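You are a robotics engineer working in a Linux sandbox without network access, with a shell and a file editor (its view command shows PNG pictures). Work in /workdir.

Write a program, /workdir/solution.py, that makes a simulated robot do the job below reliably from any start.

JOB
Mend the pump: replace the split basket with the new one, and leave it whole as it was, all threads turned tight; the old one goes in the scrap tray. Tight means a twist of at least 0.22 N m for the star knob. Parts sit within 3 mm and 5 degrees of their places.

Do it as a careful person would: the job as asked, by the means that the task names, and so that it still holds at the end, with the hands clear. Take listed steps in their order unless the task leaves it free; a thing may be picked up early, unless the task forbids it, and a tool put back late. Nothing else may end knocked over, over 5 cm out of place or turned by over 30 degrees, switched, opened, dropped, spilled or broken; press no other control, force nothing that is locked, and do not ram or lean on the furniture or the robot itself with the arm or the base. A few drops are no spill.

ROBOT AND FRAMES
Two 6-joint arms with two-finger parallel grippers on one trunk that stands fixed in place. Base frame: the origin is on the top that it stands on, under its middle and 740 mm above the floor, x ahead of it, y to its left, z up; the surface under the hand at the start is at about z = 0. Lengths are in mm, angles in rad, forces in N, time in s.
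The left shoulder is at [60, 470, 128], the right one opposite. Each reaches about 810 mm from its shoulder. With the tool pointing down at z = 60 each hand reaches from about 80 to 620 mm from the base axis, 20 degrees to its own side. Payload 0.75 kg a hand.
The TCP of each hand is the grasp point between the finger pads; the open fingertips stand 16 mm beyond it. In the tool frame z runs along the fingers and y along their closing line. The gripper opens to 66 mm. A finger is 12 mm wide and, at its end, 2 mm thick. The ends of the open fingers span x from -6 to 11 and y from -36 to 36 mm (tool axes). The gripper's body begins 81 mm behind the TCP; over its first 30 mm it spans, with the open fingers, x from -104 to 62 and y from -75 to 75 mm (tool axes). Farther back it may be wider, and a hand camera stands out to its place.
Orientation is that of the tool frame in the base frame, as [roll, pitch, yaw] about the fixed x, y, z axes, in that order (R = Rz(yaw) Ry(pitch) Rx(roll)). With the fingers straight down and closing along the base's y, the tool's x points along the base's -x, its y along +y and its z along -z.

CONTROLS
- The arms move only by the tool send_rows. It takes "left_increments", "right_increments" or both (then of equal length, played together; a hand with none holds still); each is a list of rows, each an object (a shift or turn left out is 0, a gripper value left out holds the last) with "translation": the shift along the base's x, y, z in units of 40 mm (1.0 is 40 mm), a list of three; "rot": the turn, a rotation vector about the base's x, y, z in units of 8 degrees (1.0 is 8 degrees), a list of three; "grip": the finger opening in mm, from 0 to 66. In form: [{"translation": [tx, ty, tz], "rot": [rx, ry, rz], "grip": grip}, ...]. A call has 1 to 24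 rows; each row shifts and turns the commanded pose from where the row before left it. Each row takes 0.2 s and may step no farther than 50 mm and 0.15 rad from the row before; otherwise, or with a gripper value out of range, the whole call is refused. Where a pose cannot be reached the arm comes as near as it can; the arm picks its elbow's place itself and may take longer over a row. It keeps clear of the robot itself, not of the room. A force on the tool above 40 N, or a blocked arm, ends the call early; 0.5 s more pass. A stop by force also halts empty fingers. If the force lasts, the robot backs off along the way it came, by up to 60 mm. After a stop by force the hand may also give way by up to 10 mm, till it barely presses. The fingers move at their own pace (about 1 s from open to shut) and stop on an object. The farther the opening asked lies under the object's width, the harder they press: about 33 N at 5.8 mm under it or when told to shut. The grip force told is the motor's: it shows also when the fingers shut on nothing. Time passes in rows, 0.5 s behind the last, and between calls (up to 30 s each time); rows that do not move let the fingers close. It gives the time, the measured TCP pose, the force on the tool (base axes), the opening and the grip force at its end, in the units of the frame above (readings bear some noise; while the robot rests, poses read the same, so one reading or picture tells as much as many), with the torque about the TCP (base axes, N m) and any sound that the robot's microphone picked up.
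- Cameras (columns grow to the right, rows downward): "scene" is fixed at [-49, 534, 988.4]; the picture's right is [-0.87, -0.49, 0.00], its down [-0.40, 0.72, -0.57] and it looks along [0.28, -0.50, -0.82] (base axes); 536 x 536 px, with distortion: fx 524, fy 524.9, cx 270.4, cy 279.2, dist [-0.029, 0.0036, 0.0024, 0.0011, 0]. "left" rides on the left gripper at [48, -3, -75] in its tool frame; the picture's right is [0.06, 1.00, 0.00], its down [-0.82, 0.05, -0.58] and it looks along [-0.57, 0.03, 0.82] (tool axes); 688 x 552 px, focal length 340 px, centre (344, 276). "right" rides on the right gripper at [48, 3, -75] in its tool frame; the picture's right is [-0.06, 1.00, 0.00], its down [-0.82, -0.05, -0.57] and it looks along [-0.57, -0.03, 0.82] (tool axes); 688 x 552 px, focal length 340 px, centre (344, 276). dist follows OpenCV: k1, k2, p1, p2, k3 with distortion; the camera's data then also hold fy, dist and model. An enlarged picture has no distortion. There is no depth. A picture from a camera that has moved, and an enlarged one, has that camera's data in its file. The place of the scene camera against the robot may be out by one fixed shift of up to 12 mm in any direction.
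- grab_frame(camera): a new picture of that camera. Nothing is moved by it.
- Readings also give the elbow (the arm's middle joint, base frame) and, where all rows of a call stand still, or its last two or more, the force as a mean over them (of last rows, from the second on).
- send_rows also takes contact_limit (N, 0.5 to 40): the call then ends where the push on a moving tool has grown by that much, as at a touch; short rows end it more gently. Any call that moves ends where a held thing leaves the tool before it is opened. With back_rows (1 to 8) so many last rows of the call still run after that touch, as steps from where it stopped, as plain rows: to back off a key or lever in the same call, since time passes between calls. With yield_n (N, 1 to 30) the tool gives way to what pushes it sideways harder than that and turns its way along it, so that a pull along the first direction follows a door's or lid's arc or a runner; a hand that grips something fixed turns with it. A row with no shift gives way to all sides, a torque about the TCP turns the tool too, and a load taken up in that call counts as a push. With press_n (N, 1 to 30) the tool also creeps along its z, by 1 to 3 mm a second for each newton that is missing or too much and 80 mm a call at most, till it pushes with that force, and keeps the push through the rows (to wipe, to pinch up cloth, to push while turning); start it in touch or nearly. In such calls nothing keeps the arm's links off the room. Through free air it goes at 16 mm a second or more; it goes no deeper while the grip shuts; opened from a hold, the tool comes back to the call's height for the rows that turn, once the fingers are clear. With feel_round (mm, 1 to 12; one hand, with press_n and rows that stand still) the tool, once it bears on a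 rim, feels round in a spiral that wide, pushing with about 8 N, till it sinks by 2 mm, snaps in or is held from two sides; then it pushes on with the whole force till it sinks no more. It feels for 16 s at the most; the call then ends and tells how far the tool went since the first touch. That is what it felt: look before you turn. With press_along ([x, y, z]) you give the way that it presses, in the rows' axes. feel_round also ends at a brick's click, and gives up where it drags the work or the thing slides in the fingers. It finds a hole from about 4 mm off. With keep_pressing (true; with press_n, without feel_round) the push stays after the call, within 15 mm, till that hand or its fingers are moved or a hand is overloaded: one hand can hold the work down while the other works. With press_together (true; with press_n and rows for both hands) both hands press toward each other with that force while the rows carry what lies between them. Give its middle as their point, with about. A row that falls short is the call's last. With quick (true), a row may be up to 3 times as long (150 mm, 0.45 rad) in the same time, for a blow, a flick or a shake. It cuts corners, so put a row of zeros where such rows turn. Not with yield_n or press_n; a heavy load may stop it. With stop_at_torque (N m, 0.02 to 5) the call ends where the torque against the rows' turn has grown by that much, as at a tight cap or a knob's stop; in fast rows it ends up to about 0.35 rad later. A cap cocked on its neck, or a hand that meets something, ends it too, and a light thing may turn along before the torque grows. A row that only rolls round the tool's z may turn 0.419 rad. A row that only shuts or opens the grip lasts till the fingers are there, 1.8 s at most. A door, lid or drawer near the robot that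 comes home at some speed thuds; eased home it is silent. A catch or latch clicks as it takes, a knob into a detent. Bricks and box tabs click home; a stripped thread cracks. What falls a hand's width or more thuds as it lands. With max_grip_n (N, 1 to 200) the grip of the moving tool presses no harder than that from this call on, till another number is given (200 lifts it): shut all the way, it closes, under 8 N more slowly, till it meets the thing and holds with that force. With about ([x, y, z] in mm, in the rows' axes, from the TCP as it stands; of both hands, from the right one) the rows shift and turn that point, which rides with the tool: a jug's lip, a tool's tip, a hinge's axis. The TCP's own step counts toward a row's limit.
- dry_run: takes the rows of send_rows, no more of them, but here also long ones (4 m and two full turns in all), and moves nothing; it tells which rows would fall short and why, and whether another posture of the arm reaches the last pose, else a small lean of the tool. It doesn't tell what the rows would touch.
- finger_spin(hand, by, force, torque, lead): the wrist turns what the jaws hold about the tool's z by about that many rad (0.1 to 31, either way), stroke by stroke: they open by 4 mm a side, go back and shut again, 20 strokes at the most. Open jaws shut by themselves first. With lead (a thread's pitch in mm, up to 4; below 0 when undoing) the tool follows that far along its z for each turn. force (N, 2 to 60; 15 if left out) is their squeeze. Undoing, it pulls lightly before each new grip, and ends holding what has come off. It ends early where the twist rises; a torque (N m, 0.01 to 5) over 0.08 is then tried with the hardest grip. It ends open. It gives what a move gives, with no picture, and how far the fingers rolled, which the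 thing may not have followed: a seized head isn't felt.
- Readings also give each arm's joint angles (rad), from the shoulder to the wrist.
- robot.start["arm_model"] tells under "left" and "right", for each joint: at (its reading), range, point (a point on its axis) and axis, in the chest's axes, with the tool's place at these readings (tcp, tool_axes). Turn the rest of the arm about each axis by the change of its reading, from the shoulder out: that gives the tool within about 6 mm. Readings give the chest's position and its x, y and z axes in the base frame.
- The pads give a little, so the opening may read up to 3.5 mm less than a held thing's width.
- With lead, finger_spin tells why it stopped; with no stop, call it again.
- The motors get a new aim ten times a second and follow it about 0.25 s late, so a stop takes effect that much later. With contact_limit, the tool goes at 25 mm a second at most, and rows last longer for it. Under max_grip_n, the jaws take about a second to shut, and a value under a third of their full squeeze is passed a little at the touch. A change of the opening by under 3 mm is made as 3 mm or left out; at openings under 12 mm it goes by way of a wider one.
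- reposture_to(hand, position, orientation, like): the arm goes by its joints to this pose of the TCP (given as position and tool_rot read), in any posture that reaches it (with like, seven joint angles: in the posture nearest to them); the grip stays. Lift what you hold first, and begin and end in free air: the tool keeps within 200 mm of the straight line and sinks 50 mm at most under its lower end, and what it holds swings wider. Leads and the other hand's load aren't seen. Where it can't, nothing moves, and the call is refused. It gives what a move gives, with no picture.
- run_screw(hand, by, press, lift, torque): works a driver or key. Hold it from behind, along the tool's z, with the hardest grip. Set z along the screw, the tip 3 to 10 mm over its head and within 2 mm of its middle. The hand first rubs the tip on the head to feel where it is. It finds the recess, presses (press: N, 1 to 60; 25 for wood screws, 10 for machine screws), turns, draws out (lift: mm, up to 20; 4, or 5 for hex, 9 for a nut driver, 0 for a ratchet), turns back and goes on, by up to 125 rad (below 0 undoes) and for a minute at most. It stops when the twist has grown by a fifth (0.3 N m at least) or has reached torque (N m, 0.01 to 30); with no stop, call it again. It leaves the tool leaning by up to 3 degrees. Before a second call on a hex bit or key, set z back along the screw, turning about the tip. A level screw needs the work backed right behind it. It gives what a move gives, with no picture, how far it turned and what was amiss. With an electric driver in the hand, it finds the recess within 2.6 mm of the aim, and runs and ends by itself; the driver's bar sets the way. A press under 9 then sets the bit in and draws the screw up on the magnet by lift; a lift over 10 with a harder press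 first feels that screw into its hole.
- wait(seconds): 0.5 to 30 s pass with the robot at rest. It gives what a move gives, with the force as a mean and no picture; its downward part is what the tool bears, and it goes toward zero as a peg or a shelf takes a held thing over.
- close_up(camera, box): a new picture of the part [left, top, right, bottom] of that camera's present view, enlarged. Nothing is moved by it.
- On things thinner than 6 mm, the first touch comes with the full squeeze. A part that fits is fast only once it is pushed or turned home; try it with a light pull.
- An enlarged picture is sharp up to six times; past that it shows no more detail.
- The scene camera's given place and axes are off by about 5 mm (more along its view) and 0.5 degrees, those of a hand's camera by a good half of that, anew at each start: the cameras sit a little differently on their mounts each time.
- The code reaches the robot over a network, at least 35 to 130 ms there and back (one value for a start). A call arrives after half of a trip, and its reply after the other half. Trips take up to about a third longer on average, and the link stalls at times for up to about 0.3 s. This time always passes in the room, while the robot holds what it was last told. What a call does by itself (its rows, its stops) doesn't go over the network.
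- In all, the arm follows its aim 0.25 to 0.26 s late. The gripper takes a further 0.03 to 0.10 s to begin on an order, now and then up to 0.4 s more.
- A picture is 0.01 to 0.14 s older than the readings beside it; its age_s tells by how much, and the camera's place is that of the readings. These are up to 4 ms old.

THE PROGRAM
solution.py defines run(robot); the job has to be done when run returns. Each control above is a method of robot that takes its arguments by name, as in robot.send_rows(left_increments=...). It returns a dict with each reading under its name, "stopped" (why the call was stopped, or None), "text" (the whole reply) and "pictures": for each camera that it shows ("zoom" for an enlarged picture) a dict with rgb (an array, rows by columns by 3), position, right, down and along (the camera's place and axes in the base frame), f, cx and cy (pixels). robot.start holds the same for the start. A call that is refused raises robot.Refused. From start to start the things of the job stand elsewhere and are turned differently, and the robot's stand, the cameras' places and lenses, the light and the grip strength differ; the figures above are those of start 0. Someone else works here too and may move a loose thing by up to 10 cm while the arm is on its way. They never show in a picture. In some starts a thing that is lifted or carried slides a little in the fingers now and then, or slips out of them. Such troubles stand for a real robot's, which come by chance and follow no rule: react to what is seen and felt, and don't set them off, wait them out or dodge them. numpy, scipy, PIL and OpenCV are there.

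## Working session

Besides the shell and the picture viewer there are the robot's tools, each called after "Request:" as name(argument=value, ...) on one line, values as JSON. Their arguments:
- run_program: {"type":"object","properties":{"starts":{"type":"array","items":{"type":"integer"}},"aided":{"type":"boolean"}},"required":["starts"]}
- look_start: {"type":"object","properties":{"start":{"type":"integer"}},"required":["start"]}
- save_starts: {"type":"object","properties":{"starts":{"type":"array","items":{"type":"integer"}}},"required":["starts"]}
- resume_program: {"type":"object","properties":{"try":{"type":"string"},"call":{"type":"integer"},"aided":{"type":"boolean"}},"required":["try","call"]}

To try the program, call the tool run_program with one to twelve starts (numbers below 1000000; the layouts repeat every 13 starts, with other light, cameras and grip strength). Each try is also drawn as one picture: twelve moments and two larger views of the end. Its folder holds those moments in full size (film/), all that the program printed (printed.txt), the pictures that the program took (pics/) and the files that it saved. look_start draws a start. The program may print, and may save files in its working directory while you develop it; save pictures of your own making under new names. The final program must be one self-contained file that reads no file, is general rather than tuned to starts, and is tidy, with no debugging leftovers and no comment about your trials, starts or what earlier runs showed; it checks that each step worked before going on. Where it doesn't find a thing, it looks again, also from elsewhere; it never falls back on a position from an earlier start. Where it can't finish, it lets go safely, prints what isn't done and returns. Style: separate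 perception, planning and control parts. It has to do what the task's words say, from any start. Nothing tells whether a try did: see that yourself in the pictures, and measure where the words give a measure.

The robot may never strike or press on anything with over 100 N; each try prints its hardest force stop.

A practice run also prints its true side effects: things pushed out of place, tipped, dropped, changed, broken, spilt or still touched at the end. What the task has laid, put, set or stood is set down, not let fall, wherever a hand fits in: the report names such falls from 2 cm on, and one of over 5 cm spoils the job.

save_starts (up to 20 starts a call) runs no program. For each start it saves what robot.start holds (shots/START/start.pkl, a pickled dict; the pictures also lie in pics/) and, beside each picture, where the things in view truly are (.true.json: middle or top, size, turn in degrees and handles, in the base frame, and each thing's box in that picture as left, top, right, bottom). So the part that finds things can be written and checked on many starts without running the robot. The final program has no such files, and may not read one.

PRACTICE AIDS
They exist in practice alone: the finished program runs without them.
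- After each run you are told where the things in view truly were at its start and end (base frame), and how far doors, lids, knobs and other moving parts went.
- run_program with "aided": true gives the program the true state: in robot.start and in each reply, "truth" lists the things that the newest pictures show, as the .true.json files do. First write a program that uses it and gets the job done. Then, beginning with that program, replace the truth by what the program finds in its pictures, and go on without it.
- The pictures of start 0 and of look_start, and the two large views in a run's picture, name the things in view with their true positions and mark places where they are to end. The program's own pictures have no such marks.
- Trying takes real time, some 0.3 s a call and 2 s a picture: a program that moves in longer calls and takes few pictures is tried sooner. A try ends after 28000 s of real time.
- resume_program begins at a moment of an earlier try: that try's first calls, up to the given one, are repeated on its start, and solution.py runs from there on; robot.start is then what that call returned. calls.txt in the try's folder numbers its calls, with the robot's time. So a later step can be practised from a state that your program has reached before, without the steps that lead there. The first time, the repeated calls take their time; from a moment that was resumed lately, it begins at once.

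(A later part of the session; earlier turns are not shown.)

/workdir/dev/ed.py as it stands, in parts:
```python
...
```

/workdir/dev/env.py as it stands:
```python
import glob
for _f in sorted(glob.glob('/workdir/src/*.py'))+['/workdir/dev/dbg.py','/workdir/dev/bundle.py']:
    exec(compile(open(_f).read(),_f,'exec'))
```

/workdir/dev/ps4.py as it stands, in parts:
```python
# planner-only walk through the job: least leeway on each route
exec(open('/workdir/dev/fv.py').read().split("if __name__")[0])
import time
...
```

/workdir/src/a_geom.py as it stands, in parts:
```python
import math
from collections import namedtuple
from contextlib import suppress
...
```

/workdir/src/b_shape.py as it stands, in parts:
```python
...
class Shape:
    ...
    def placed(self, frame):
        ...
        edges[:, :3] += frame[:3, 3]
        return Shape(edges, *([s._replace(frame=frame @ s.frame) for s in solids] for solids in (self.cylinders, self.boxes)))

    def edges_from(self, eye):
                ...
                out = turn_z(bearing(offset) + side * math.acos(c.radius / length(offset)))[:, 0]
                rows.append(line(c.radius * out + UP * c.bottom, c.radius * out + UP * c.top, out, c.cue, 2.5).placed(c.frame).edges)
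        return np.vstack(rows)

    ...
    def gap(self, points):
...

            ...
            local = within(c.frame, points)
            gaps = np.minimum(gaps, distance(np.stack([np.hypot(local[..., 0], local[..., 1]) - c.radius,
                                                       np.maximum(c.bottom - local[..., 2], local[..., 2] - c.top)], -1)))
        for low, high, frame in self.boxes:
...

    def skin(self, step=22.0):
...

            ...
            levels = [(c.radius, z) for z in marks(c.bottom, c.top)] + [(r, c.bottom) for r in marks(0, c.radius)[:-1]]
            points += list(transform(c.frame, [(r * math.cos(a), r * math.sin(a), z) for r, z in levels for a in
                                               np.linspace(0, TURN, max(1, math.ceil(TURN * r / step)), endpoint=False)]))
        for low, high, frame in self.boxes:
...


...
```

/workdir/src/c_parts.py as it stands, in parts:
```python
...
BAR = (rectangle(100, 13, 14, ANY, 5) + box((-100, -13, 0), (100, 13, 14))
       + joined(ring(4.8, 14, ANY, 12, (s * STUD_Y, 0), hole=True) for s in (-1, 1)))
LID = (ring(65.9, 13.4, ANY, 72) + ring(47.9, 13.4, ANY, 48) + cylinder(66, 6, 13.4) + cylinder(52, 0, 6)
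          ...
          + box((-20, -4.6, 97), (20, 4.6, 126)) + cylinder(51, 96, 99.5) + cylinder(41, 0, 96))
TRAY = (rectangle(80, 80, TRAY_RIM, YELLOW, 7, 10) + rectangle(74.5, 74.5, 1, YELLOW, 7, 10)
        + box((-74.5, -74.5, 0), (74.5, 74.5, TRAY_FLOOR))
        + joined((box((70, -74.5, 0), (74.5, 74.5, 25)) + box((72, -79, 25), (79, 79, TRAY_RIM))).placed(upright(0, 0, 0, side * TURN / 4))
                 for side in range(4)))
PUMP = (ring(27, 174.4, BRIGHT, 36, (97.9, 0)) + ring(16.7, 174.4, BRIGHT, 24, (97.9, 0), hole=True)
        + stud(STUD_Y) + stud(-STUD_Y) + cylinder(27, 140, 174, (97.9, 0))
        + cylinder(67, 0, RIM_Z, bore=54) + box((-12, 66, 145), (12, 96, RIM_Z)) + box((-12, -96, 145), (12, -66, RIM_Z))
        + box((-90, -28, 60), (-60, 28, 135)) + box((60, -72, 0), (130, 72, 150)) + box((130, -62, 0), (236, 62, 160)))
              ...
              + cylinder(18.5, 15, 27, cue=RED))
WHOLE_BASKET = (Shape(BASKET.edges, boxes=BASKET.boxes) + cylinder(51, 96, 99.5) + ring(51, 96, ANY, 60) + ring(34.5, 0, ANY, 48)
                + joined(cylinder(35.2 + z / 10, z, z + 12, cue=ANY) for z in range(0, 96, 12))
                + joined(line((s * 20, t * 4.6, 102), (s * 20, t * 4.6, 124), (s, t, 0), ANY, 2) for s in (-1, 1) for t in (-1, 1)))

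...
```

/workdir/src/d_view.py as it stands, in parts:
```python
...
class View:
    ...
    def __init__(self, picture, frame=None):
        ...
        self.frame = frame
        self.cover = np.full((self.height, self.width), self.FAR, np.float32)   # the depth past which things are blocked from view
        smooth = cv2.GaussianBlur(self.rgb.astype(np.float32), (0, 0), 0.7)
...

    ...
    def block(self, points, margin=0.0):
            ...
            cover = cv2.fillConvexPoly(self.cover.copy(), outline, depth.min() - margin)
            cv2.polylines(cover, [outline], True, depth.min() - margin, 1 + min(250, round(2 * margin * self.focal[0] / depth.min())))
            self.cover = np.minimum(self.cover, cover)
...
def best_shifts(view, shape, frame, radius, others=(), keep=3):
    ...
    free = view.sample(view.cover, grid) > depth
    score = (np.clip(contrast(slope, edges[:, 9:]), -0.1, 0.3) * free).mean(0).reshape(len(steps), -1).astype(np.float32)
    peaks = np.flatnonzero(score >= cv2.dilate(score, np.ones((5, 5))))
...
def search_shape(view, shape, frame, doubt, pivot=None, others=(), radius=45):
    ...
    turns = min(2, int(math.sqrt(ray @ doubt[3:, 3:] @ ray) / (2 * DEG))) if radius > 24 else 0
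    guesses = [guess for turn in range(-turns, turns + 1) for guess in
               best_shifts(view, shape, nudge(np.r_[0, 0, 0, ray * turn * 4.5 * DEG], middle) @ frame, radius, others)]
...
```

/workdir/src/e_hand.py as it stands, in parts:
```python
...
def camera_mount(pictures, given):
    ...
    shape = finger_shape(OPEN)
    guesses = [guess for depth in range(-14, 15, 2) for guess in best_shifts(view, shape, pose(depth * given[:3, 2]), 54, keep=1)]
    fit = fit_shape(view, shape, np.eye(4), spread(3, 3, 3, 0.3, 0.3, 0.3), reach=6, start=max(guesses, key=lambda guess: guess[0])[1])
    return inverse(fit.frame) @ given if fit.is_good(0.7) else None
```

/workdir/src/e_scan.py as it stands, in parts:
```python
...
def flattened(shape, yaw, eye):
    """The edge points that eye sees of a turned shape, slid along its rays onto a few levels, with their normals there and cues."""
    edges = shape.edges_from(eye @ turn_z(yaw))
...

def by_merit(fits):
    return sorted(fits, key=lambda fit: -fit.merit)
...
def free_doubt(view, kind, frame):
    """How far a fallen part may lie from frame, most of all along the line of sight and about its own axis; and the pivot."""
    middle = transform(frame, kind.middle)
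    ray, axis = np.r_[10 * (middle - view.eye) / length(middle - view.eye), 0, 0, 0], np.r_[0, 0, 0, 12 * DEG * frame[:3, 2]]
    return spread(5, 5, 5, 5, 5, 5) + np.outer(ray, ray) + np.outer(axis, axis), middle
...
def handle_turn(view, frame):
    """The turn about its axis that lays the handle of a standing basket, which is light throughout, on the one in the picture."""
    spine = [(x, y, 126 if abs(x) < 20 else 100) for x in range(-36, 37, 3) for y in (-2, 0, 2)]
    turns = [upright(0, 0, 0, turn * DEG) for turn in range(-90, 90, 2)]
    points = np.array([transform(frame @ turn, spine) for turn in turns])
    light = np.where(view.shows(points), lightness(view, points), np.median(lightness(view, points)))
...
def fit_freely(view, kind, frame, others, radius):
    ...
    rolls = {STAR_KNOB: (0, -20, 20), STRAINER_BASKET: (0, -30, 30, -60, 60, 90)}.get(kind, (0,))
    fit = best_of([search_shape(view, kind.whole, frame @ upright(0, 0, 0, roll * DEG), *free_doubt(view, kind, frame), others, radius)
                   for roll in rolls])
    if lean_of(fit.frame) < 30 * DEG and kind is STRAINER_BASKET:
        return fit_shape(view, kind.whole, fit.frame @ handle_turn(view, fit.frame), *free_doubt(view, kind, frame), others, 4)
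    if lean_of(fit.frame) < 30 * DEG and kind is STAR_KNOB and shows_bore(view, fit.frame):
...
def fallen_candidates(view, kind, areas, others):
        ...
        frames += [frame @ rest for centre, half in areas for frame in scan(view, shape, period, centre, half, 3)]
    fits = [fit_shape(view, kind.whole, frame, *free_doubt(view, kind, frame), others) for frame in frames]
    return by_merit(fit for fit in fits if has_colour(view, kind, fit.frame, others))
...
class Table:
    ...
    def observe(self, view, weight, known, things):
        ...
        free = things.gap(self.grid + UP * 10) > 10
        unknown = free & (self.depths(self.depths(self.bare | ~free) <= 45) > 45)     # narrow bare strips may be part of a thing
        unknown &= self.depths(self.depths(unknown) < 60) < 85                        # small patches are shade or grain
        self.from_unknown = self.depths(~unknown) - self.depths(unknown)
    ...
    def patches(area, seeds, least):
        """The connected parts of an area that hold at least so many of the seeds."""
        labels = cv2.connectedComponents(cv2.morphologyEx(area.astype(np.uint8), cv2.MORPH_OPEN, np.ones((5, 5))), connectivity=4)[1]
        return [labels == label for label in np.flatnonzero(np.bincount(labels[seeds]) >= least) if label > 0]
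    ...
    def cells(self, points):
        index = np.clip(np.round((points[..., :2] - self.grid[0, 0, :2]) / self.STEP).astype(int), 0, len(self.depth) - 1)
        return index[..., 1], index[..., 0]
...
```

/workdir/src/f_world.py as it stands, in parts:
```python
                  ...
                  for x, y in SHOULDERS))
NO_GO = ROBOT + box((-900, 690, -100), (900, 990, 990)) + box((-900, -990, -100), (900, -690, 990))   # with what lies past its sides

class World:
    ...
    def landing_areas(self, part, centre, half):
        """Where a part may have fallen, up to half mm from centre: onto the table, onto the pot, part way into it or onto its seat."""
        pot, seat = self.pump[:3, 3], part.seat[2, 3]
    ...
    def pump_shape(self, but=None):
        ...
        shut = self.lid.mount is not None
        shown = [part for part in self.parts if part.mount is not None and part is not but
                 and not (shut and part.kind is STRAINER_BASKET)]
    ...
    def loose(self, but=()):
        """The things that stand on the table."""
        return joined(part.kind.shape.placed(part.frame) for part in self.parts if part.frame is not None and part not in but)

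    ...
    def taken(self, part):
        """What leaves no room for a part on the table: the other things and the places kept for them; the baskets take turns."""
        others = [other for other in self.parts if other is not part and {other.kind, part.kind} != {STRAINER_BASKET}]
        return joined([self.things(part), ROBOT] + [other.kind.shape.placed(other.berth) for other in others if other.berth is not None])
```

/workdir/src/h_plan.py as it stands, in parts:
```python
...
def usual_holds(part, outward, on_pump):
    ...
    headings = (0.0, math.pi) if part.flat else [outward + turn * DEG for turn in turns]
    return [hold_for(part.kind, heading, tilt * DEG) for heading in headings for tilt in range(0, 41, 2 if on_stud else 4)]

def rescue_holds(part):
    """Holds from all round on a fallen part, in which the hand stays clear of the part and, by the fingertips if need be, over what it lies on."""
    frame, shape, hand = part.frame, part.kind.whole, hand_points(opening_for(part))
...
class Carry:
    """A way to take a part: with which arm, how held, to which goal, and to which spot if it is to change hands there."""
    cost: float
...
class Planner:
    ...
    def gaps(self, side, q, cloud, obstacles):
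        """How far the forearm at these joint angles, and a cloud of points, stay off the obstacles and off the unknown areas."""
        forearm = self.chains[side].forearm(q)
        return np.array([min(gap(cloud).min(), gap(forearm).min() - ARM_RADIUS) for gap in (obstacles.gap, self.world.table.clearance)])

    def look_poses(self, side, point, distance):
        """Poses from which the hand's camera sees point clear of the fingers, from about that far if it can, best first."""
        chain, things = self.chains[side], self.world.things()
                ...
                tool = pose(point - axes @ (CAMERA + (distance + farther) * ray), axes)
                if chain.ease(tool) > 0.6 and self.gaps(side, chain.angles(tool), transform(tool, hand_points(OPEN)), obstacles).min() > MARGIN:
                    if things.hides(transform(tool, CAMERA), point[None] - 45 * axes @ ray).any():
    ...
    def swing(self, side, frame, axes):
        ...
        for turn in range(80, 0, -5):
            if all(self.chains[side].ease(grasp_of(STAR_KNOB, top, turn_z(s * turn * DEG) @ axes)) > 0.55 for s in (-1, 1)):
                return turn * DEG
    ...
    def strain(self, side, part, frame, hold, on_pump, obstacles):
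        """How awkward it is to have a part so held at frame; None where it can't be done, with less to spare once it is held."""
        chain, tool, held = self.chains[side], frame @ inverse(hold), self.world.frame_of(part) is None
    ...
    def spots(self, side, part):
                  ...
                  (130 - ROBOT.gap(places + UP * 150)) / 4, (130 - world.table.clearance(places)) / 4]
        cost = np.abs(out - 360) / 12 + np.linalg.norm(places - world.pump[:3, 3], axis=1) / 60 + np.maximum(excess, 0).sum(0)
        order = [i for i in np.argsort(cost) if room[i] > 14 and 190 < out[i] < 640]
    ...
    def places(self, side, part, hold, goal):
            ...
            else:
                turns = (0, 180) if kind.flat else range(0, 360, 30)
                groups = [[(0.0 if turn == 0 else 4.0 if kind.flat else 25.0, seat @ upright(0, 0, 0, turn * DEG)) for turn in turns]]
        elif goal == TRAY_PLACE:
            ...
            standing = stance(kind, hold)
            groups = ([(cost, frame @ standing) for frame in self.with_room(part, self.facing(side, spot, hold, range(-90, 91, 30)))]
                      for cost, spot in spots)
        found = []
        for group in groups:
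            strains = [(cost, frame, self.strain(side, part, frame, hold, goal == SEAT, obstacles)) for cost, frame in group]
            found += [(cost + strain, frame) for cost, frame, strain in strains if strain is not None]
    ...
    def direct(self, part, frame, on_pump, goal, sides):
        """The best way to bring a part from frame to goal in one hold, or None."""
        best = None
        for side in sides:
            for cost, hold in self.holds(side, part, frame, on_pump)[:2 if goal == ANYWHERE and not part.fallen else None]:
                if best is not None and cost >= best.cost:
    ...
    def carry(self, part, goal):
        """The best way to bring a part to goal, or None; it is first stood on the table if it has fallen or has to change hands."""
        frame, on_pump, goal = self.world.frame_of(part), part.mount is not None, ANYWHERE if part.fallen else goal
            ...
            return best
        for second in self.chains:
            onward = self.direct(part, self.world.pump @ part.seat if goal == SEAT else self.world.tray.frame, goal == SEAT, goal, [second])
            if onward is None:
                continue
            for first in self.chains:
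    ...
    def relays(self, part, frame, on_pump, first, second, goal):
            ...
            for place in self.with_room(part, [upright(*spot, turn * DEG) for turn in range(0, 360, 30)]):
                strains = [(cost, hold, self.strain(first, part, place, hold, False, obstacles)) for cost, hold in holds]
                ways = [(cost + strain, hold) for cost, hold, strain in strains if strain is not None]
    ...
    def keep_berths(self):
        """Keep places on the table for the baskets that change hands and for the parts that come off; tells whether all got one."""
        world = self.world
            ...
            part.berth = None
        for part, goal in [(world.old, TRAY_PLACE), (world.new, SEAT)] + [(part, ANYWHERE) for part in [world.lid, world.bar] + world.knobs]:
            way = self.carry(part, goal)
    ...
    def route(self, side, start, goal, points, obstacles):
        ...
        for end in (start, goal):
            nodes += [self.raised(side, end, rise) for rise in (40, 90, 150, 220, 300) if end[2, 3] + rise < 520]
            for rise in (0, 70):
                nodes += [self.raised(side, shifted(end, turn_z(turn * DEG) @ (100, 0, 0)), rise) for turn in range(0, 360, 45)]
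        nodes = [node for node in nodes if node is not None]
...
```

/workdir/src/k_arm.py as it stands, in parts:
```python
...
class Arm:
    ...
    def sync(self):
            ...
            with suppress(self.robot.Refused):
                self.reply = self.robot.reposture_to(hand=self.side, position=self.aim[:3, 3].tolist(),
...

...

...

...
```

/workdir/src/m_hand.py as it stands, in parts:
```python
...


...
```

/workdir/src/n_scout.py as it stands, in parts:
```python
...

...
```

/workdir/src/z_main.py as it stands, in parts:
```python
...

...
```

```bash
cd /workdir; cat > /tmp/wrap.py <<'E'
import sys; sys.path.insert(0,'/workdir/dev')
from ed import *
def brk(path,line_start,*marks):
    """break the unique line that holds line_start before each mark; (mark, indent)"""
    s=open('/workdir/src/'+path).read().split('\n')
    idx=[i for i,l in enumerate(s) if line_start in l]; assert len(idx)==1,(path,line_start,idx)
    i=idx[0];l=s[i];out=[]
    for mark,ind in marks:
        assert l.count(mark)==1,(path,mark,l.count(mark))
        j=l.index(mark)
        if isinstance(ind,str):
            ref=out[0] if out else l
            assert ind in ref,(path,ind); ind=ref.index(ind)+len(ind)
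        out.append(l[:j].rstrip());l=' '*ind+l[j:]
    s[i:i+1]=out+[l];open('/workdir/src/'+path,'w').write('\n'.join(s))
S=lambda p,a,b:sub('src/'+p,a,b)
# b_shape
S('b_shape.py',"""        return Shape(edges, *([s._replace(frame=frame @ s.frame) for s in solids] for solids in (self.cylinders, self.boxes)))""",
"""        return Shape(edges, *([solid._replace(frame=frame @ solid.frame) for solid in solids]
                              for solids in (self.cylinders, self.boxes)))""")
S('b_shape.py',"""                rows.append(line(c.radius * out + UP * c.bottom, c.radius * out + UP * c.top, out, c.cue, 2.5).placed(c.frame).edges)""",
"""                outline = line(c.radius * out + UP * c.bottom, c.radius * out + UP * c.top, out, c.cue, 2.5)
                rows.append(outline.placed(c.frame).edges)""")
S('b_shape.py',"""            gaps = np.minimum(gaps, distance(np.stack([np.hypot(local[..., 0], local[..., 1]) - c.radius,
                                                       np.maximum(c.bottom - local[..., 2], local[..., 2] - c.top)], -1)))""",
"""            across = np.hypot(local[..., 0], local[..., 1]) - c.radius
            along = np.maximum(c.bottom - local[..., 2], local[..., 2] - c.top)
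            gaps = np.minimum(gaps, distance(np.stack([across, along], -1)))""")
S('b_shape.py',"""            points += list(transform(c.frame, [(r * math.cos(a), r * math.sin(a), z) for r, z in levels for a in
                                               np.linspace(0, TURN, max(1, math.ceil(TURN * r / step)), endpoint=False)]))""",
"""            circles = [(r * math.cos(a), r * math.sin(a), z) for r, z in levels
                       for a in np.linspace(0, TURN, max(1, math.ceil(TURN * r / step)), endpoint=False)]
            points += list(transform(c.frame, circles))""")
# c_parts
S('c_parts.py',"""TRAY = (rectangle(80""","""TRAY_WALL = box((70, -74.5, 0), (74.5, 74.5, 25)) + box((72, -79, 25), (79, 79, TRAY_RIM))
TRAY = (rectangle(80""")
S('c_parts.py',"""        + joined((box((70, -74.5, 0), (74.5, 74.5, 25)) + box((72, -79, 25), (79, 79, TRAY_RIM))).placed(upright(0, 0, 0, side * TURN / 4))
                 for side in range(4)))""","""        + joined(TRAY_WALL.placed(upright(0, 0, 0, side * TURN / 4)) for side in range(4)))""")
S('c_parts.py',"""        + stud(STUD_Y) + stud(-STUD_Y) + cylinder(27, 140, 174, (97.9, 0))
        + cylinder(67, 0, RIM_Z, bore=54) + box""","""        + stud(STUD_Y) + stud(-STUD_Y) + cylinder(27, 140, 174, (97.9, 0)) + cylinder(67, 0, RIM_Z, bore=54)
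        + box""")
brk('c_parts.py','WHOLE_BASKET = (',('+ ring(51, 96',16))
brk('c_parts.py','line((s * 20, t * 4.6, 102)',('for s in (-1, 1)','joined('))
# d_view
S('d_view.py',"""        self.cover = np.full((self.height, self.width), self.FAR, np.float32)   # the depth past which things are blocked from view""",
"""        self.cover = np.full((self.height, self.width), self.FAR, np.float32)   # the depth past which nothing shows""")
S('d_view.py',"""            cv2.polylines(cover, [outline], True, depth.min() - margin, 1 + min(250, round(2 * margin * self.focal[0] / depth.min())))""",
"""            thickness = 1 + min(250, round(2 * margin * self.focal[0] / depth.min()))
            cv2.polylines(cover, [outline], True, depth.min() - margin, thickness)""")
S('d_view.py',"""    score = (np.clip(contrast(slope, edges[:, 9:]), -0.1, 0.3) * free).mean(0).reshape(len(steps), -1).astype(np.float32)""",
"""    answers = np.clip(contrast(slope, edges[:, 9:]), -0.1, 0.3) * free
    score = answers.mean(0).reshape(len(steps), -1).astype(np.float32)""")
# e_hand
brk('e_hand.py','guesses = [guess for depth',('for guess in best_shifts','guesses = ['))
S('e_hand.py',"""    fit = fit_shape(view, shape, np.eye(4), spread(3, 3, 3, 0.3, 0.3, 0.3), reach=6, start=max(guesses, key=lambda guess: guess[0])[1])""",
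"""    _, start = max(guesses, key=lambda guess: guess[0])
    fit = fit_shape(view, shape, np.eye(4), spread(3, 3, 3, 0.3, 0.3, 0.3), reach=6, start=start)""")
# e_scan
S('e_scan.py','''"""The edge points that eye sees of a turned shape, slid along its rays onto a few levels, with their normals there and cues."""''',
'''"""The edge points that eye sees of a turned shape, slid along its rays onto a few levels; their normals; cues."""''')
S('e_scan.py','''"""How far a fallen part may lie from frame, most of all along the line of sight and about its own axis; and the pivot."""''',
'''"""How far a fallen part may lie from frame, most along the line of sight and about its axis; and the pivot."""''')
S('e_scan.py',"""    ray, axis = np.r_[10 * (middle - view.eye) / length(middle - view.eye), 0, 0, 0], np.r_[0, 0, 0, 12 * DEG * frame[:3, 2]]""",
"""    ray = np.r_[10 * (middle - view.eye) / length(middle - view.eye), 0, 0, 0]
    axis = np.r_[0, 0, 0, 12 * DEG * frame[:3, 2]]""")
S('e_scan.py','''"""The turn about its axis that lays the handle of a standing basket, which is light throughout, on the one in the picture."""''',
'''"""The turn that lays the handle of a standing basket, which is light throughout, on the one in the picture."""''')
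S('e_scan.py',"""    fit = best_of([search_shape(view, kind.whole, frame @ upright(0, 0, 0, roll * DEG), *free_doubt(view, kind, frame), others, radius)
""","""    doubt, pivot = free_doubt(view, kind, frame)
    fit = best_of([search_shape(view, kind.whole, frame @ upright(0, 0, 0, roll * DEG), doubt, pivot, others, radius)
""")
S('e_scan.py',"""fit.frame @ handle_turn(view, fit.frame), *free_doubt(view, kind, frame), others, 4)""","""fit.frame @ handle_turn(view, fit.frame), doubt, pivot, others, 4)""")
S('e_scan.py',"""> 45)     # narrow bare strips may be part of a thing""","""> 45)   # a thing may have bare-looking strips""")
S('e_scan.py',"""< 85                        # small patches""","""< 85                      # small patches""")
S('e_scan.py',"""        labels = cv2.connectedComponents(cv2.morphologyEx(area.astype(np.uint8), cv2.MORPH_OPEN, np.ones((5, 5))), connectivity=4)[1]""",
"""        solid = cv2.morphologyEx(area.astype(np.uint8), cv2.MORPH_OPEN, np.ones((5, 5)))
        labels = cv2.connectedComponents(solid, connectivity=4)[1]""")
S('e_scan.py',"""        index = np.clip(np.round((points[..., :2] - self.grid[0, 0, :2]) / self.STEP).astype(int), 0, len(self.depth) - 1)""",
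"""        index = np.round((points[..., :2] - self.grid[0, 0, :2]) / self.STEP).astype(int).clip(0, len(self.depth) - 1)""")
# f_world
S('f_world.py',"""NO_GO = ROBOT + box((-900, 690, -100), (900, 990, 990)) + box((-900, -990, -100), (900, -690, 990))   # with what lies past its sides""",
"""SIDES = box((-900, 690, -100), (900, 990, 990)) + box((-900, -990, -100), (900, -690, 990))     # where walls may stand
NO_GO = ROBOT + SIDES""")
S('f_world.py','''"""Where a part may have fallen, up to half mm from centre: onto the table, onto the pot, part way into it or onto its seat."""''',
'''"""Where a part may have fallen, up to half mm from centre: on the table, on or in the pot, or on its seat."""''')
brk('f_world.py','return joined(part.kind.shape.placed(part.frame)',('for part in self.parts','joined('))
S('f_world.py','''"""What leaves no room for a part on the table: the other things and the places kept for them; the baskets take turns."""''',
'''"""What leaves a part no room on the table: the other things and their berths; the baskets take turns."""''')
S('f_world.py',"""        return joined([self.things(part), ROBOT] + [other.kind.shape.placed(other.berth) for other in others if other.berth is not None])""",
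"""        berths = [other.kind.shape.placed(other.berth) for other in others if other.berth is not None]
        return joined([self.things(part), ROBOT] + berths)""")
# h_plan
S('h_plan.py',"""    return [hold_for(part.kind, heading, tilt * DEG) for heading in headings for tilt in range(0, 41, 2 if on_stud else 4)]""",
"""    tilts = range(0, 41, 2 if on_stud else 4)
    return [hold_for(part.kind, heading, tilt * DEG) for heading in headings for tilt in tilts]""")
S('h_plan.py','''"""Holds from all round on a fallen part, in which the hand stays clear of the part and, by the fingertips if need be, over what it lies on."""''',
'''"""Holds from all round on a fallen part, as deep as the hand stays clear of it and of what it lies on."""''')
S('h_plan.py','''"""A way to take a part: with which arm, how held, to which goal, and to which spot if it is to change hands there."""''',
'''"""A way to take a part: with which arm, how held, to which goal, and to which spot if it is to change hands."""''')
S('h_plan.py','''"""How far the forearm at these joint angles, and a cloud of points, stay off the obstacles and off the unknown areas."""''',
'''"""How far the forearm, and a cloud of points, stay off the obstacles and off the unknown areas."""''')
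brk('h_plan.py','return np.array([min(gap(cloud)',('for gap in','np.array(['))
S('h_plan.py','''"""Poses from which the hand's camera sees point clear of the fingers, from about that far if it can, best first."""''',
'''"""Poses from which the hand's camera sees point past the fingers, from about that far, best first."""''')
S('h_plan.py',"""                if chain.ease(tool) > 0.6 and self.gaps(side, chain.angles(tool), transform(tool, hand_points(OPEN)), obstacles).min() > MARGIN:""",
"""                cloud = transform(tool, hand_points(OPEN))
                if chain.ease(tool) > 0.6 and self.gaps(side, chain.angles(tool), cloud, obstacles).min() > MARGIN:""")
S('h_plan.py',"""            if all(self.chains[side].ease(grasp_of(STAR_KNOB, top, turn_z(s * turn * DEG) @ axes)) > 0.55 for s in (-1, 1)):""",
"""            ends = [grasp_of(STAR_KNOB, top, turn_z(s * turn * DEG) @ axes) for s in (-1, 1)]
            if all(self.chains[side].ease(end) > 0.55 for end in ends):""")
S('h_plan.py','''"""How awkward it is to have a part so held at frame; None where it can't be done, with less to spare once it is held."""''',
'''"""How awkward it is to have a part so held at frame, or None; less need be spared once it is in the hand."""''')
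S('h_plan.py',"""        cost = np.abs(out - 360) / 12 + np.linalg.norm(places - world.pump[:3, 3], axis=1) / 60 + np.maximum(excess, 0).sum(0)""",
"""        from_pump = np.linalg.norm(places - world.pump[:3, 3], axis=1)
        cost = np.abs(out - 360) / 12 + from_pump / 60 + np.maximum(excess, 0).sum(0)""")
S('h_plan.py',"""                turns = (0, 180) if kind.flat else range(0, 360, 30)
                groups = [[(0.0 if turn == 0 else 4.0 if kind.flat else 25.0, seat @ upright(0, 0, 0, turn * DEG)) for turn in turns]]""",
"""                turns, cost = ((0, 180), 4.0) if kind.flat else (range(0, 360, 30), 25.0)
                groups = [[(cost if turn else 0.0, seat @ upright(0, 0, 0, turn * DEG)) for turn in turns]]""")
S('h_plan.py',"""            groups = ([(cost, frame @ standing) for frame in self.with_room(part, self.facing(side, spot, hold, range(-90, 91, 30)))]
""","""            groups = ([(cost, frame @ standing) for frame in
                       self.with_room(part, self.facing(side, spot, hold, range(-90, 91, 30)))]
""")
brk('h_plan.py','strains = [(cost, frame, self.strain',('for cost, frame in group','strains = ['))
S('h_plan.py',"""        best = None
        for side in sides:
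            for cost, hold in self.holds(side, part, frame, on_pump)[:2 if goal == ANYWHERE and not part.fallen else None]:""",
"""        best, most = None, 2 if goal == ANYWHERE and not part.fallen else None
        for side in sides:
            for cost, hold in self.holds(side, part, frame, on_pump)[:most]:""")
S('h_plan.py','''"""The best way to bring a part to goal, or None; it is first stood on the table if it has fallen or has to change hands."""''',
'''"""The best way to bring a part to goal, or None; one that has fallen or changes hands goes by the table."""''')
S('h_plan.py',"""        for second in self.chains:
            onward = self.direct(part, self.world.pump @ part.seat if goal == SEAT else self.world.tray.frame, goal == SEAT, goal, [second])
            if onward is None:
""","""        end = self.world.pump @ part.seat if goal == SEAT else self.world.tray.frame
        for second in self.chains:
            if self.direct(part, end, goal == SEAT, goal, [second]) is None:
""")
brk('h_plan.py','strains = [(cost, hold, self.strain',('for cost, hold in holds','strains = ['))
S('h_plan.py','''"""Keep places on the table for the baskets that change hands and for the parts that come off; tells whether all got one."""''',
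'''"""Keep places on the table for what changes hands or comes off; tells whether there is room for all."""''')
S('h_plan.py',"""        for part, goal in [(world.old, TRAY_PLACE), (world.new, SEAT)] + [(part, ANYWHERE) for part in [world.lid, world.bar] + world.knobs]:""",
"""        parked = [(part, ANYWHERE) for part in [world.lid, world.bar] + world.knobs]
        for part, goal in [(world.old, TRAY_PLACE), (world.new, SEAT)] + parked:""")
brk('h_plan.py','nodes += [self.raised(side, shifted(end',('for turn in range','nodes += ['))
# k_arm
S('k_arm.py',"""                self.reply = self.robot.reposture_to(hand=self.side, position=self.aim[:3, 3].tolist(),
                                                     orientation=angles.tolist(), like=list(self.reading("joint angles")))""",
"""                self.reply = self.robot.reposture_to(hand=self.side, position=self.aim[:3, 3].tolist(),
                                                     orientation=angles.tolist(),
                                                     like=list(self.reading("joint angles")))""")
S('k_arm.py',"""        self.drive([self.chain.angles(nudge(change * share, begin[:3, 3]) @ begin) for share in self.shares(change, pace)], free)""",
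"""        poses = [nudge(change * share, begin[:3, 3]) @ begin for share in self.shares(change, pace)]
        self.drive([self.chain.angles(read) for read in poses], free)""")
S('k_arm.py','''"""Find how the camera sits on the hand, with one more picture of the open fingers; tells whether that worked."""''',
'''"""Find how the camera sits on the hand, with one more picture of the open fingers; tells if that worked."""''')
S('k_arm.py',"""        return search_shape(view, shape, frame, 2 * own + loose, pivot, others, int(np.clip(radius, 9, 120))), own, loose""",
"""        fit = search_shape(view, shape, frame, 2 * own + loose, pivot, others, int(np.clip(radius, 9, 120)))
        return fit, own, loose""")
S('k_arm.py',"""        noise = np.linalg.inv(fit.information / 3 + np.linalg.inv(100 * (own + loose))) + spread(0.15, 0.15, 0.15, 0.05, 0.05, 0.05)""",
"""        noise = np.linalg.inv(fit.information / 3 + np.linalg.inv(100 * (own + loose)))
        noise += spread(0.15, 0.15, 0.15, 0.05, 0.05, 0.05)""")
# m_hand
S('m_hand.py',"""        for offset in ((0, 0), (1, 0), (-1, 0), (0, 0), (2, 0), (-2, 0), (0, 1), (0, -1), (1, 1), (-1, -1), (1, -1), (-1, 1)):""","""        for offset in PROBES:""")
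S('m_hand.py',"""# twists on a knob, N m
""","""# twists on a knob, N m
PROBES = ((0, 0), (1, 0), (-1, 0), (0, 0), (2, 0), (-2, 0), (0, 1), (0, -1),    # where to feel for a fit, by its play
          (1, 1), (-1, -1), (1, -1), (-1, 1))
""")
S('m_hand.py','''"""Correct the pump's place by the knob's, and the knob's height where the count of its turns is clearly wrong."""''',
'''"""Correct the pump's place by the knob's, and the knob's height where the count of turns is clearly off."""''')
S('m_hand.py','''"""Start the held knob, which is pressed on its stud, on the thread; where it doesn't take, it is held over it."""''',
'''"""Start the held knob, pressed on its stud, on the thread; where it doesn't take, it ends held over it."""''')
S('m_hand.py','''"""Turn the knob slowly, grip by grip, till it stands the twist that is due; gives up if it still runs freely."""''',
'''"""Turn the knob slowly, grip by grip, till it stands the due twist; gives up if it still runs freely."""''')
# n_scout
S('n_scout.py','''"""Make sure of the pump's place, with the given hand if the pump is still there; but is a part that may be off it."""''',
'''"""Make sure of the pump's place, first with the given hand; but is a part that may have come off it."""''')
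S('n_scout.py',"""        return fallen_candidates(view, part.kind, world.landing_areas(part, centre, half), [(world.things(part), np.eye(4))])""",
"""        areas = world.landing_areas(part, centre, half)
        return fallen_candidates(view, part.kind, areas, [(world.things(part), np.eye(4))])""")
S('n_scout.py','''"""Look closely for a part near a point; gives the support that it has there, and takes in how it lies if that is enough."""''',
'''"""Look closely for a part near a point; gives its support there, and takes in how it lies if that will do."""''')
brk('n_scout.py','fits = [fit_freely',('for guess in self','fits = ['))
brk('n_scout.py','fits = by_merit(fit for fit',('if fit.count','by_merit('))
S('n_scout.py','''"""Find a part, from its trail outward, in whatever way it has come to rest; a poor match counts if there is no good one."""''',
'''"""Find a part, from its trail outward, however it lies; a poor match counts if there is no good one."""''')
S('n_scout.py',"""                if guess.is_good(0.45, 40) and self.world.table.clearance(point) > -30 and all(length(point - other) > 60 for other in tried):""",
"""                untried = all(length(point - other) > 60 for other in tried)
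                if untried and guess.is_good(0.45, 40) and self.world.table.clearance(point) > -30:""")
# z_main
S('z_main.py','''"""The way to carry a part; where there is none, the table is looked over for more room, and then any hold will do."""''',
'''"""The way to carry a part; failing one, the table is looked over for more room, and then any hold will do."""''')
S('z_main.py',"""            places = [place] if place is not None else [frame for _, frame in self.planner.places(hand.side, hand.part, hand.hold, goal)]
            place = hand.hover(places, goal == SEAT)""","""            options = self.planner.places(hand.side, hand.part, hand.hold, goal) if place is None else [(0.0, place)]
            place = hand.hover([frame for _, frame in options], goal == SEAT)""")
S('a_geom.py',"import math\nfrom collections",'''"""Replaces the split strainer basket of a pool pump.

Perception fits edge models of the parts to the cameras' pictures and learns on the way how far
each hand truly lies from its readings.  Planning picks the arm, the hold, the place and the route
for each part.  Control takes the pump apart and puts it together again, looking after each step.
"""
import math
from collections''')
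# two blank lines between the files
import glob
for i,p in enumerate(sorted(glob.glob('/workdir/src/*.py'))):
    s=open(p).read().strip('\n')+'\n';open(p,'w').write(('\n\n' if i else '')+s)
E
python3 /tmp/wrap.py && awk 'length>120{print FILENAME":"FNR": "length" "$0}' src/*.py; cat src/*.py > /tmp/new.py; cat bak/src_035pre/*.py > /tmp/old.py; python3 - <<'E'
import ast,difflib
def norm(p):
    t=ast.parse(open(p).read())
    for n in ast.walk(t):
        if isinstance(n,(ast.Module,ast.FunctionDef,ast.ClassDef)) and n.body and isinstance(n.body[0],ast.Expr) and isinstance(getattr(n.body[0],'value',None),ast.Constant):
            n.body=n.body[1:] or [ast.Pass()]
    return ast.unparse(t).split('\n')
for l in difflib.unified_diff(norm('/tmp/old.py'),norm('/tmp/new.py'),n=0,lineterm=''):
    if l[0]!='@': print(l[0],l[1:].strip()[:230])
E
```

```text
src/e_scan.py:189: 122         unknown = free & (self.depths(self.depths(self.bare | ~free) <= 45) > 45)   # a thing may have bare-looking strips
- --
+ ++
- return Shape(edges, *([s._replace(frame=frame @ s.frame) for s in solids] for solids in (self.cylinders, self.boxes)))
+ return Shape(edges, *([solid._replace(frame=frame @ solid.frame) for solid in solids] for solids in (self.cylinders, self.boxes)))
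- rows.append(line(c.radius * out + UP * c.bottom, c.radius * out + UP * c.top, out, c.cue, 2.5).placed(c.frame).edges)
+ outline = line(c.radius * out + UP * c.bottom, c.radius * out + UP * c.top, out, c.cue, 2.5)
+ rows.append(outline.placed(c.frame).edges)
- gaps = np.minimum(gaps, distance(np.stack([np.hypot(local[..., 0], local[..., 1]) - c.radius, np.maximum(c.bottom - local[..., 2], local[..., 2] - c.top)], -1)))
+ across = np.hypot(local[..., 0], local[..., 1]) - c.radius
+ along = np.maximum(c.bottom - local[..., 2], local[..., 2] - c.top)
+ gaps = np.minimum(gaps, distance(np.stack([across, along], -1)))
- points += list(transform(c.frame, [(r * math.cos(a), r * math.sin(a), z) for r, z in levels for a in np.linspace(0, TURN, max(1, math.ceil(TURN * r / step)), endpoint=False)]))
+ circles = [(r * math.cos(a), r * math.sin(a), z) for r, z in levels for a in np.linspace(0, TURN, max(1, math.ceil(TURN * r / step)), endpoint=False)]
+ points += list(transform(c.frame, circles))
- TRAY = rectangle(80, 80, TRAY_RIM, YELLOW, 7, 10) + rectangle(74.5, 74.5, 1, YELLOW, 7, 10) + box((-74.5, -74.5, 0), (74.5, 74.5, TRAY_FLOOR)) + joined(((box((70, -74.5, 0), (74.5, 74.5, 25)) + box((72, -79, 25), (79, 79, TRAY_RIM
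+ TRAY_WALL = box((70, -74.5, 0), (74.5, 74.5, 25)) + box((72, -79, 25), (79, 79, TRAY_RIM))
+ TRAY = rectangle(80, 80, TRAY_RIM, YELLOW, 7, 10) + rectangle(74.5, 74.5, 1, YELLOW, 7, 10) + box((-74.5, -74.5, 0), (74.5, 74.5, TRAY_FLOOR)) + joined((TRAY_WALL.placed(upright(0, 0, 0, side * TURN / 4)) for side in range(4)))
- cv2.polylines(cover, [outline], True, depth.min() - margin, 1 + min(250, round(2 * margin * self.focal[0] / depth.min())))
+ thickness = 1 + min(250, round(2 * margin * self.focal[0] / depth.min()))
+ cv2.polylines(cover, [outline], True, depth.min() - margin, thickness)
- score = (np.clip(contrast(slope, edges[:, 9:]), -0.1, 0.3) * free).mean(0).reshape(len(steps), -1).astype(np.float32)
+ answers = np.clip(contrast(slope, edges[:, 9:]), -0.1, 0.3) * free
+ score = answers.mean(0).reshape(len(steps), -1).astype(np.float32)
- fit = fit_shape(view, shape, np.eye(4), spread(3, 3, 3, 0.3, 0.3, 0.3), reach=6, start=max(guesses, key=lambda guess: guess[0])[1])
+ _, start = max(guesses, key=lambda guess: guess[0])
+ fit = fit_shape(view, shape, np.eye(4), spread(3, 3, 3, 0.3, 0.3, 0.3), reach=6, start=start)
- ray, axis = (np.r_[10 * (middle - view.eye) / length(middle - view.eye), 0, 0, 0], np.r_[0, 0, 0, 12 * DEG * frame[:3, 2]])
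+ ray = np.r_[10 * (middle - view.eye) / length(middle - view.eye), 0, 0, 0]
+ axis = np.r_[0, 0, 0, 12 * DEG * frame[:3, 2]]
- fit = best_of([search_shape(view, kind.whole, frame @ upright(0, 0, 0, roll * DEG), *free_doubt(view, kind, frame), others, radius) for roll in rolls])
+ doubt, pivot = free_doubt(view, kind, frame)
+ fit = best_of([search_shape(view, kind.whole, frame @ upright(0, 0, 0, roll * DEG), doubt, pivot, others, radius) for roll in rolls])
- return fit_shape(view, kind.whole, fit.frame @ handle_turn(view, fit.frame), *free_doubt(view, kind, frame), others, 4)
+ return fit_shape(view, kind.whole, fit.frame @ handle_turn(view, fit.frame), doubt, pivot, others, 4)
- labels = cv2.connectedComponents(cv2.morphologyEx(area.astype(np.uint8), cv2.MORPH_OPEN, np.ones((5, 5))), connectivity=4)[1]
+ solid = cv2.morphologyEx(area.astype(np.uint8), cv2.MORPH_OPEN, np.ones((5, 5)))
+ labels = cv2.connectedComponents(solid, connectivity=4)[1]
- index = np.clip(np.round((points[..., :2] - self.grid[0, 0, :2]) / self.STEP).astype(int), 0, len(self.depth) - 1)
+ index = np.round((points[..., :2] - self.grid[0, 0, :2]) / self.STEP).astype(int).clip(0, len(self.depth) - 1)
- NO_GO = ROBOT + box((-900, 690, -100), (900, 990, 990)) + box((-900, -990, -100), (900, -690, 990))
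+ SIDES = box((-900, 690, -100), (900, 990, 990)) + box((-900, -990, -100), (900, -690, 990))
+ NO_GO = ROBOT + SIDES
- return joined([self.things(part), ROBOT] + [other.kind.shape.placed(other.berth) for other in others if other.berth is not None])
+ berths = [other.kind.shape.placed(other.berth) for other in others if other.berth is not None]
+ return joined([self.things(part), ROBOT] + berths)
- return [hold_for(part.kind, heading, tilt * DEG) for heading in headings for tilt in range(0, 41, 2 if on_stud else 4)]
+ tilts = range(0, 41, 2 if on_stud else 4)
+ return [hold_for(part.kind, heading, tilt * DEG) for heading in headings for tilt in tilts]
- if chain.ease(tool) > 0.6 and self.gaps(side, chain.angles(tool), transform(tool, hand_points(OPEN)), obstacles).min() > MARGIN:
+ cloud = transform(tool, hand_points(OPEN))
+ if chain.ease(tool) > 0.6 and self.gaps(side, chain.angles(tool), cloud, obstacles).min() > MARGIN:
- if all((self.chains[side].ease(grasp_of(STAR_KNOB, top, turn_z(s * turn * DEG) @ axes)) > 0.55 for s in (-1, 1))):
+ ends = [grasp_of(STAR_KNOB, top, turn_z(s * turn * DEG) @ axes) for s in (-1, 1)]
+ if all((self.chains[side].ease(end) > 0.55 for end in ends)):
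- cost = np.abs(out - 360) / 12 + np.linalg.norm(places - world.pump[:3, 3], axis=1) / 60 + np.maximum(excess, 0).sum(0)
+ from_pump = np.linalg.norm(places - world.pump[:3, 3], axis=1)
+ cost = np.abs(out - 360) / 12 + from_pump / 60 + np.maximum(excess, 0).sum(0)
- turns = (0, 180) if kind.flat else range(0, 360, 30)
- groups = [[(0.0 if turn == 0 else 4.0 if kind.flat else 25.0, seat @ upright(0, 0, 0, turn * DEG)) for turn in turns]]
+ turns, cost = ((0, 180), 4.0) if kind.flat else (range(0, 360, 30), 25.0)
+ groups = [[(cost if turn else 0.0, seat @ upright(0, 0, 0, turn * DEG)) for turn in turns]]
- best = None
+ best, most = (None, 2 if goal == ANYWHERE and (not part.fallen) else None)
- for cost, hold in self.holds(side, part, frame, on_pump)[:2 if goal == ANYWHERE and (not part.fallen) else None]:
+ for cost, hold in self.holds(side, part, frame, on_pump)[:most]:
+ end = self.world.pump @ part.seat if goal == SEAT else self.world.tray.frame
- onward = self.direct(part, self.world.pump @ part.seat if goal == SEAT else self.world.tray.frame, goal == SEAT, goal, [second])
- if onward is None:
+ if self.direct(part, end, goal == SEAT, goal, [second]) is None:
- for part, goal in [(world.old, TRAY_PLACE), (world.new, SEAT)] + [(part, ANYWHERE) for part in [world.lid, world.bar] + world.knobs]:
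+ parked = [(part, ANYWHERE) for part in [world.lid, world.bar] + world.knobs]
+ for part, goal in [(world.old, TRAY_PLACE), (world.new, SEAT)] + parked:
- self.drive([self.chain.angles(nudge(change * share, begin[:3, 3]) @ begin) for share in self.shares(change, pace)], free)
+ poses = [nudge(change * share, begin[:3, 3]) @ begin for share in self.shares(change, pace)]
+ self.drive([self.chain.angles(read) for read in poses], free)
- return (search_shape(view, shape, frame, 2 * own + loose, pivot, others, int(np.clip(radius, 9, 120))), own, loose)
+ fit = search_shape(view, shape, frame, 2 * own + loose, pivot, others, int(np.clip(radius, 9, 120)))
+ return (fit, own, loose)
- noise = np.linalg.inv(fit.information / 3 + np.linalg.inv(100 * (own + loose))) + spread(0.15, 0.15, 0.15, 0.05, 0.05, 0.05)
+ noise = np.linalg.inv(fit.information / 3 + np.linalg.inv(100 * (own + loose)))
+ noise += spread(0.15, 0.15, 0.15, 0.05, 0.05, 0.05)
+ PROBES = ((0, 0), (1, 0), (-1, 0), (0, 0), (2, 0), (-2, 0), (0, 1), (0, -1), (1, 1), (-1, -1), (1, -1), (-1, 1))
- for offset in ((0, 0), (1, 0), (-1, 0), (0, 0), (2, 0), (-2, 0), (0, 1), (0, -1), (1, 1), (-1, -1), (1, -1), (-1, 1)):
+ for offset in PROBES:
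- return fallen_candidates(view, part.kind, world.landing_areas(part, centre, half), [(world.things(part), np.eye(4))])
+ areas = world.landing_areas(part, centre, half)
+ return fallen_candidates(view, part.kind, areas, [(world.things(part), np.eye(4))])
- if guess.is_good(0.45, 40) and self.world.table.clearance(point) > -30 and all((length(point - other) > 60 for other in tried)):
+ untried = all((length(point - other) > 60 for other in tried))
+ if untried and guess.is_good(0.45, 40) and (self.world.table.clearance(point) > -30):
- places = [place] if place is not None else [frame for _, frame in self.planner.places(hand.side, hand.part, hand.hold, goal)]
- place = hand.hover(places, goal == SEAT)
+ options = self.planner.places(hand.side, hand.part, hand.hold, goal) if place is None else [(0.0, place)]
+ place = hand.hover([frame for _, frame in options], goal == SEAT)
```

```bash
cd /workdir; python3 - <<'E'
import sys; sys.path.insert(0,'dev')
from ed import *
sub('src/e_scan.py',"# a thing may have bare-looking strips","# bare strips may be part of a thing")
sub('src/z_main.py',"""            except Mishap as mishap:
                trouble = mishap
""","""            except Mishap as mishap:
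                print(f"While bringing the {part.name} to the {goal}: {mishap}.")
                trouble = mishap
""")
E
cat src/*.py > solution.py; python3 -c "import ast;ast.parse(open('solution.py').read())"; python3 -c "import solution; print('ok')"; awk 'length>120' solution.py | wc -l; wc -l solution.py; rm -rf bak/src_035pre; cp -r src bak/src_035; df -h /workdir | tail -1
```

```text
ok
0
2514 solution.py
/dev/vda        252G   20G   62G  24% /
```

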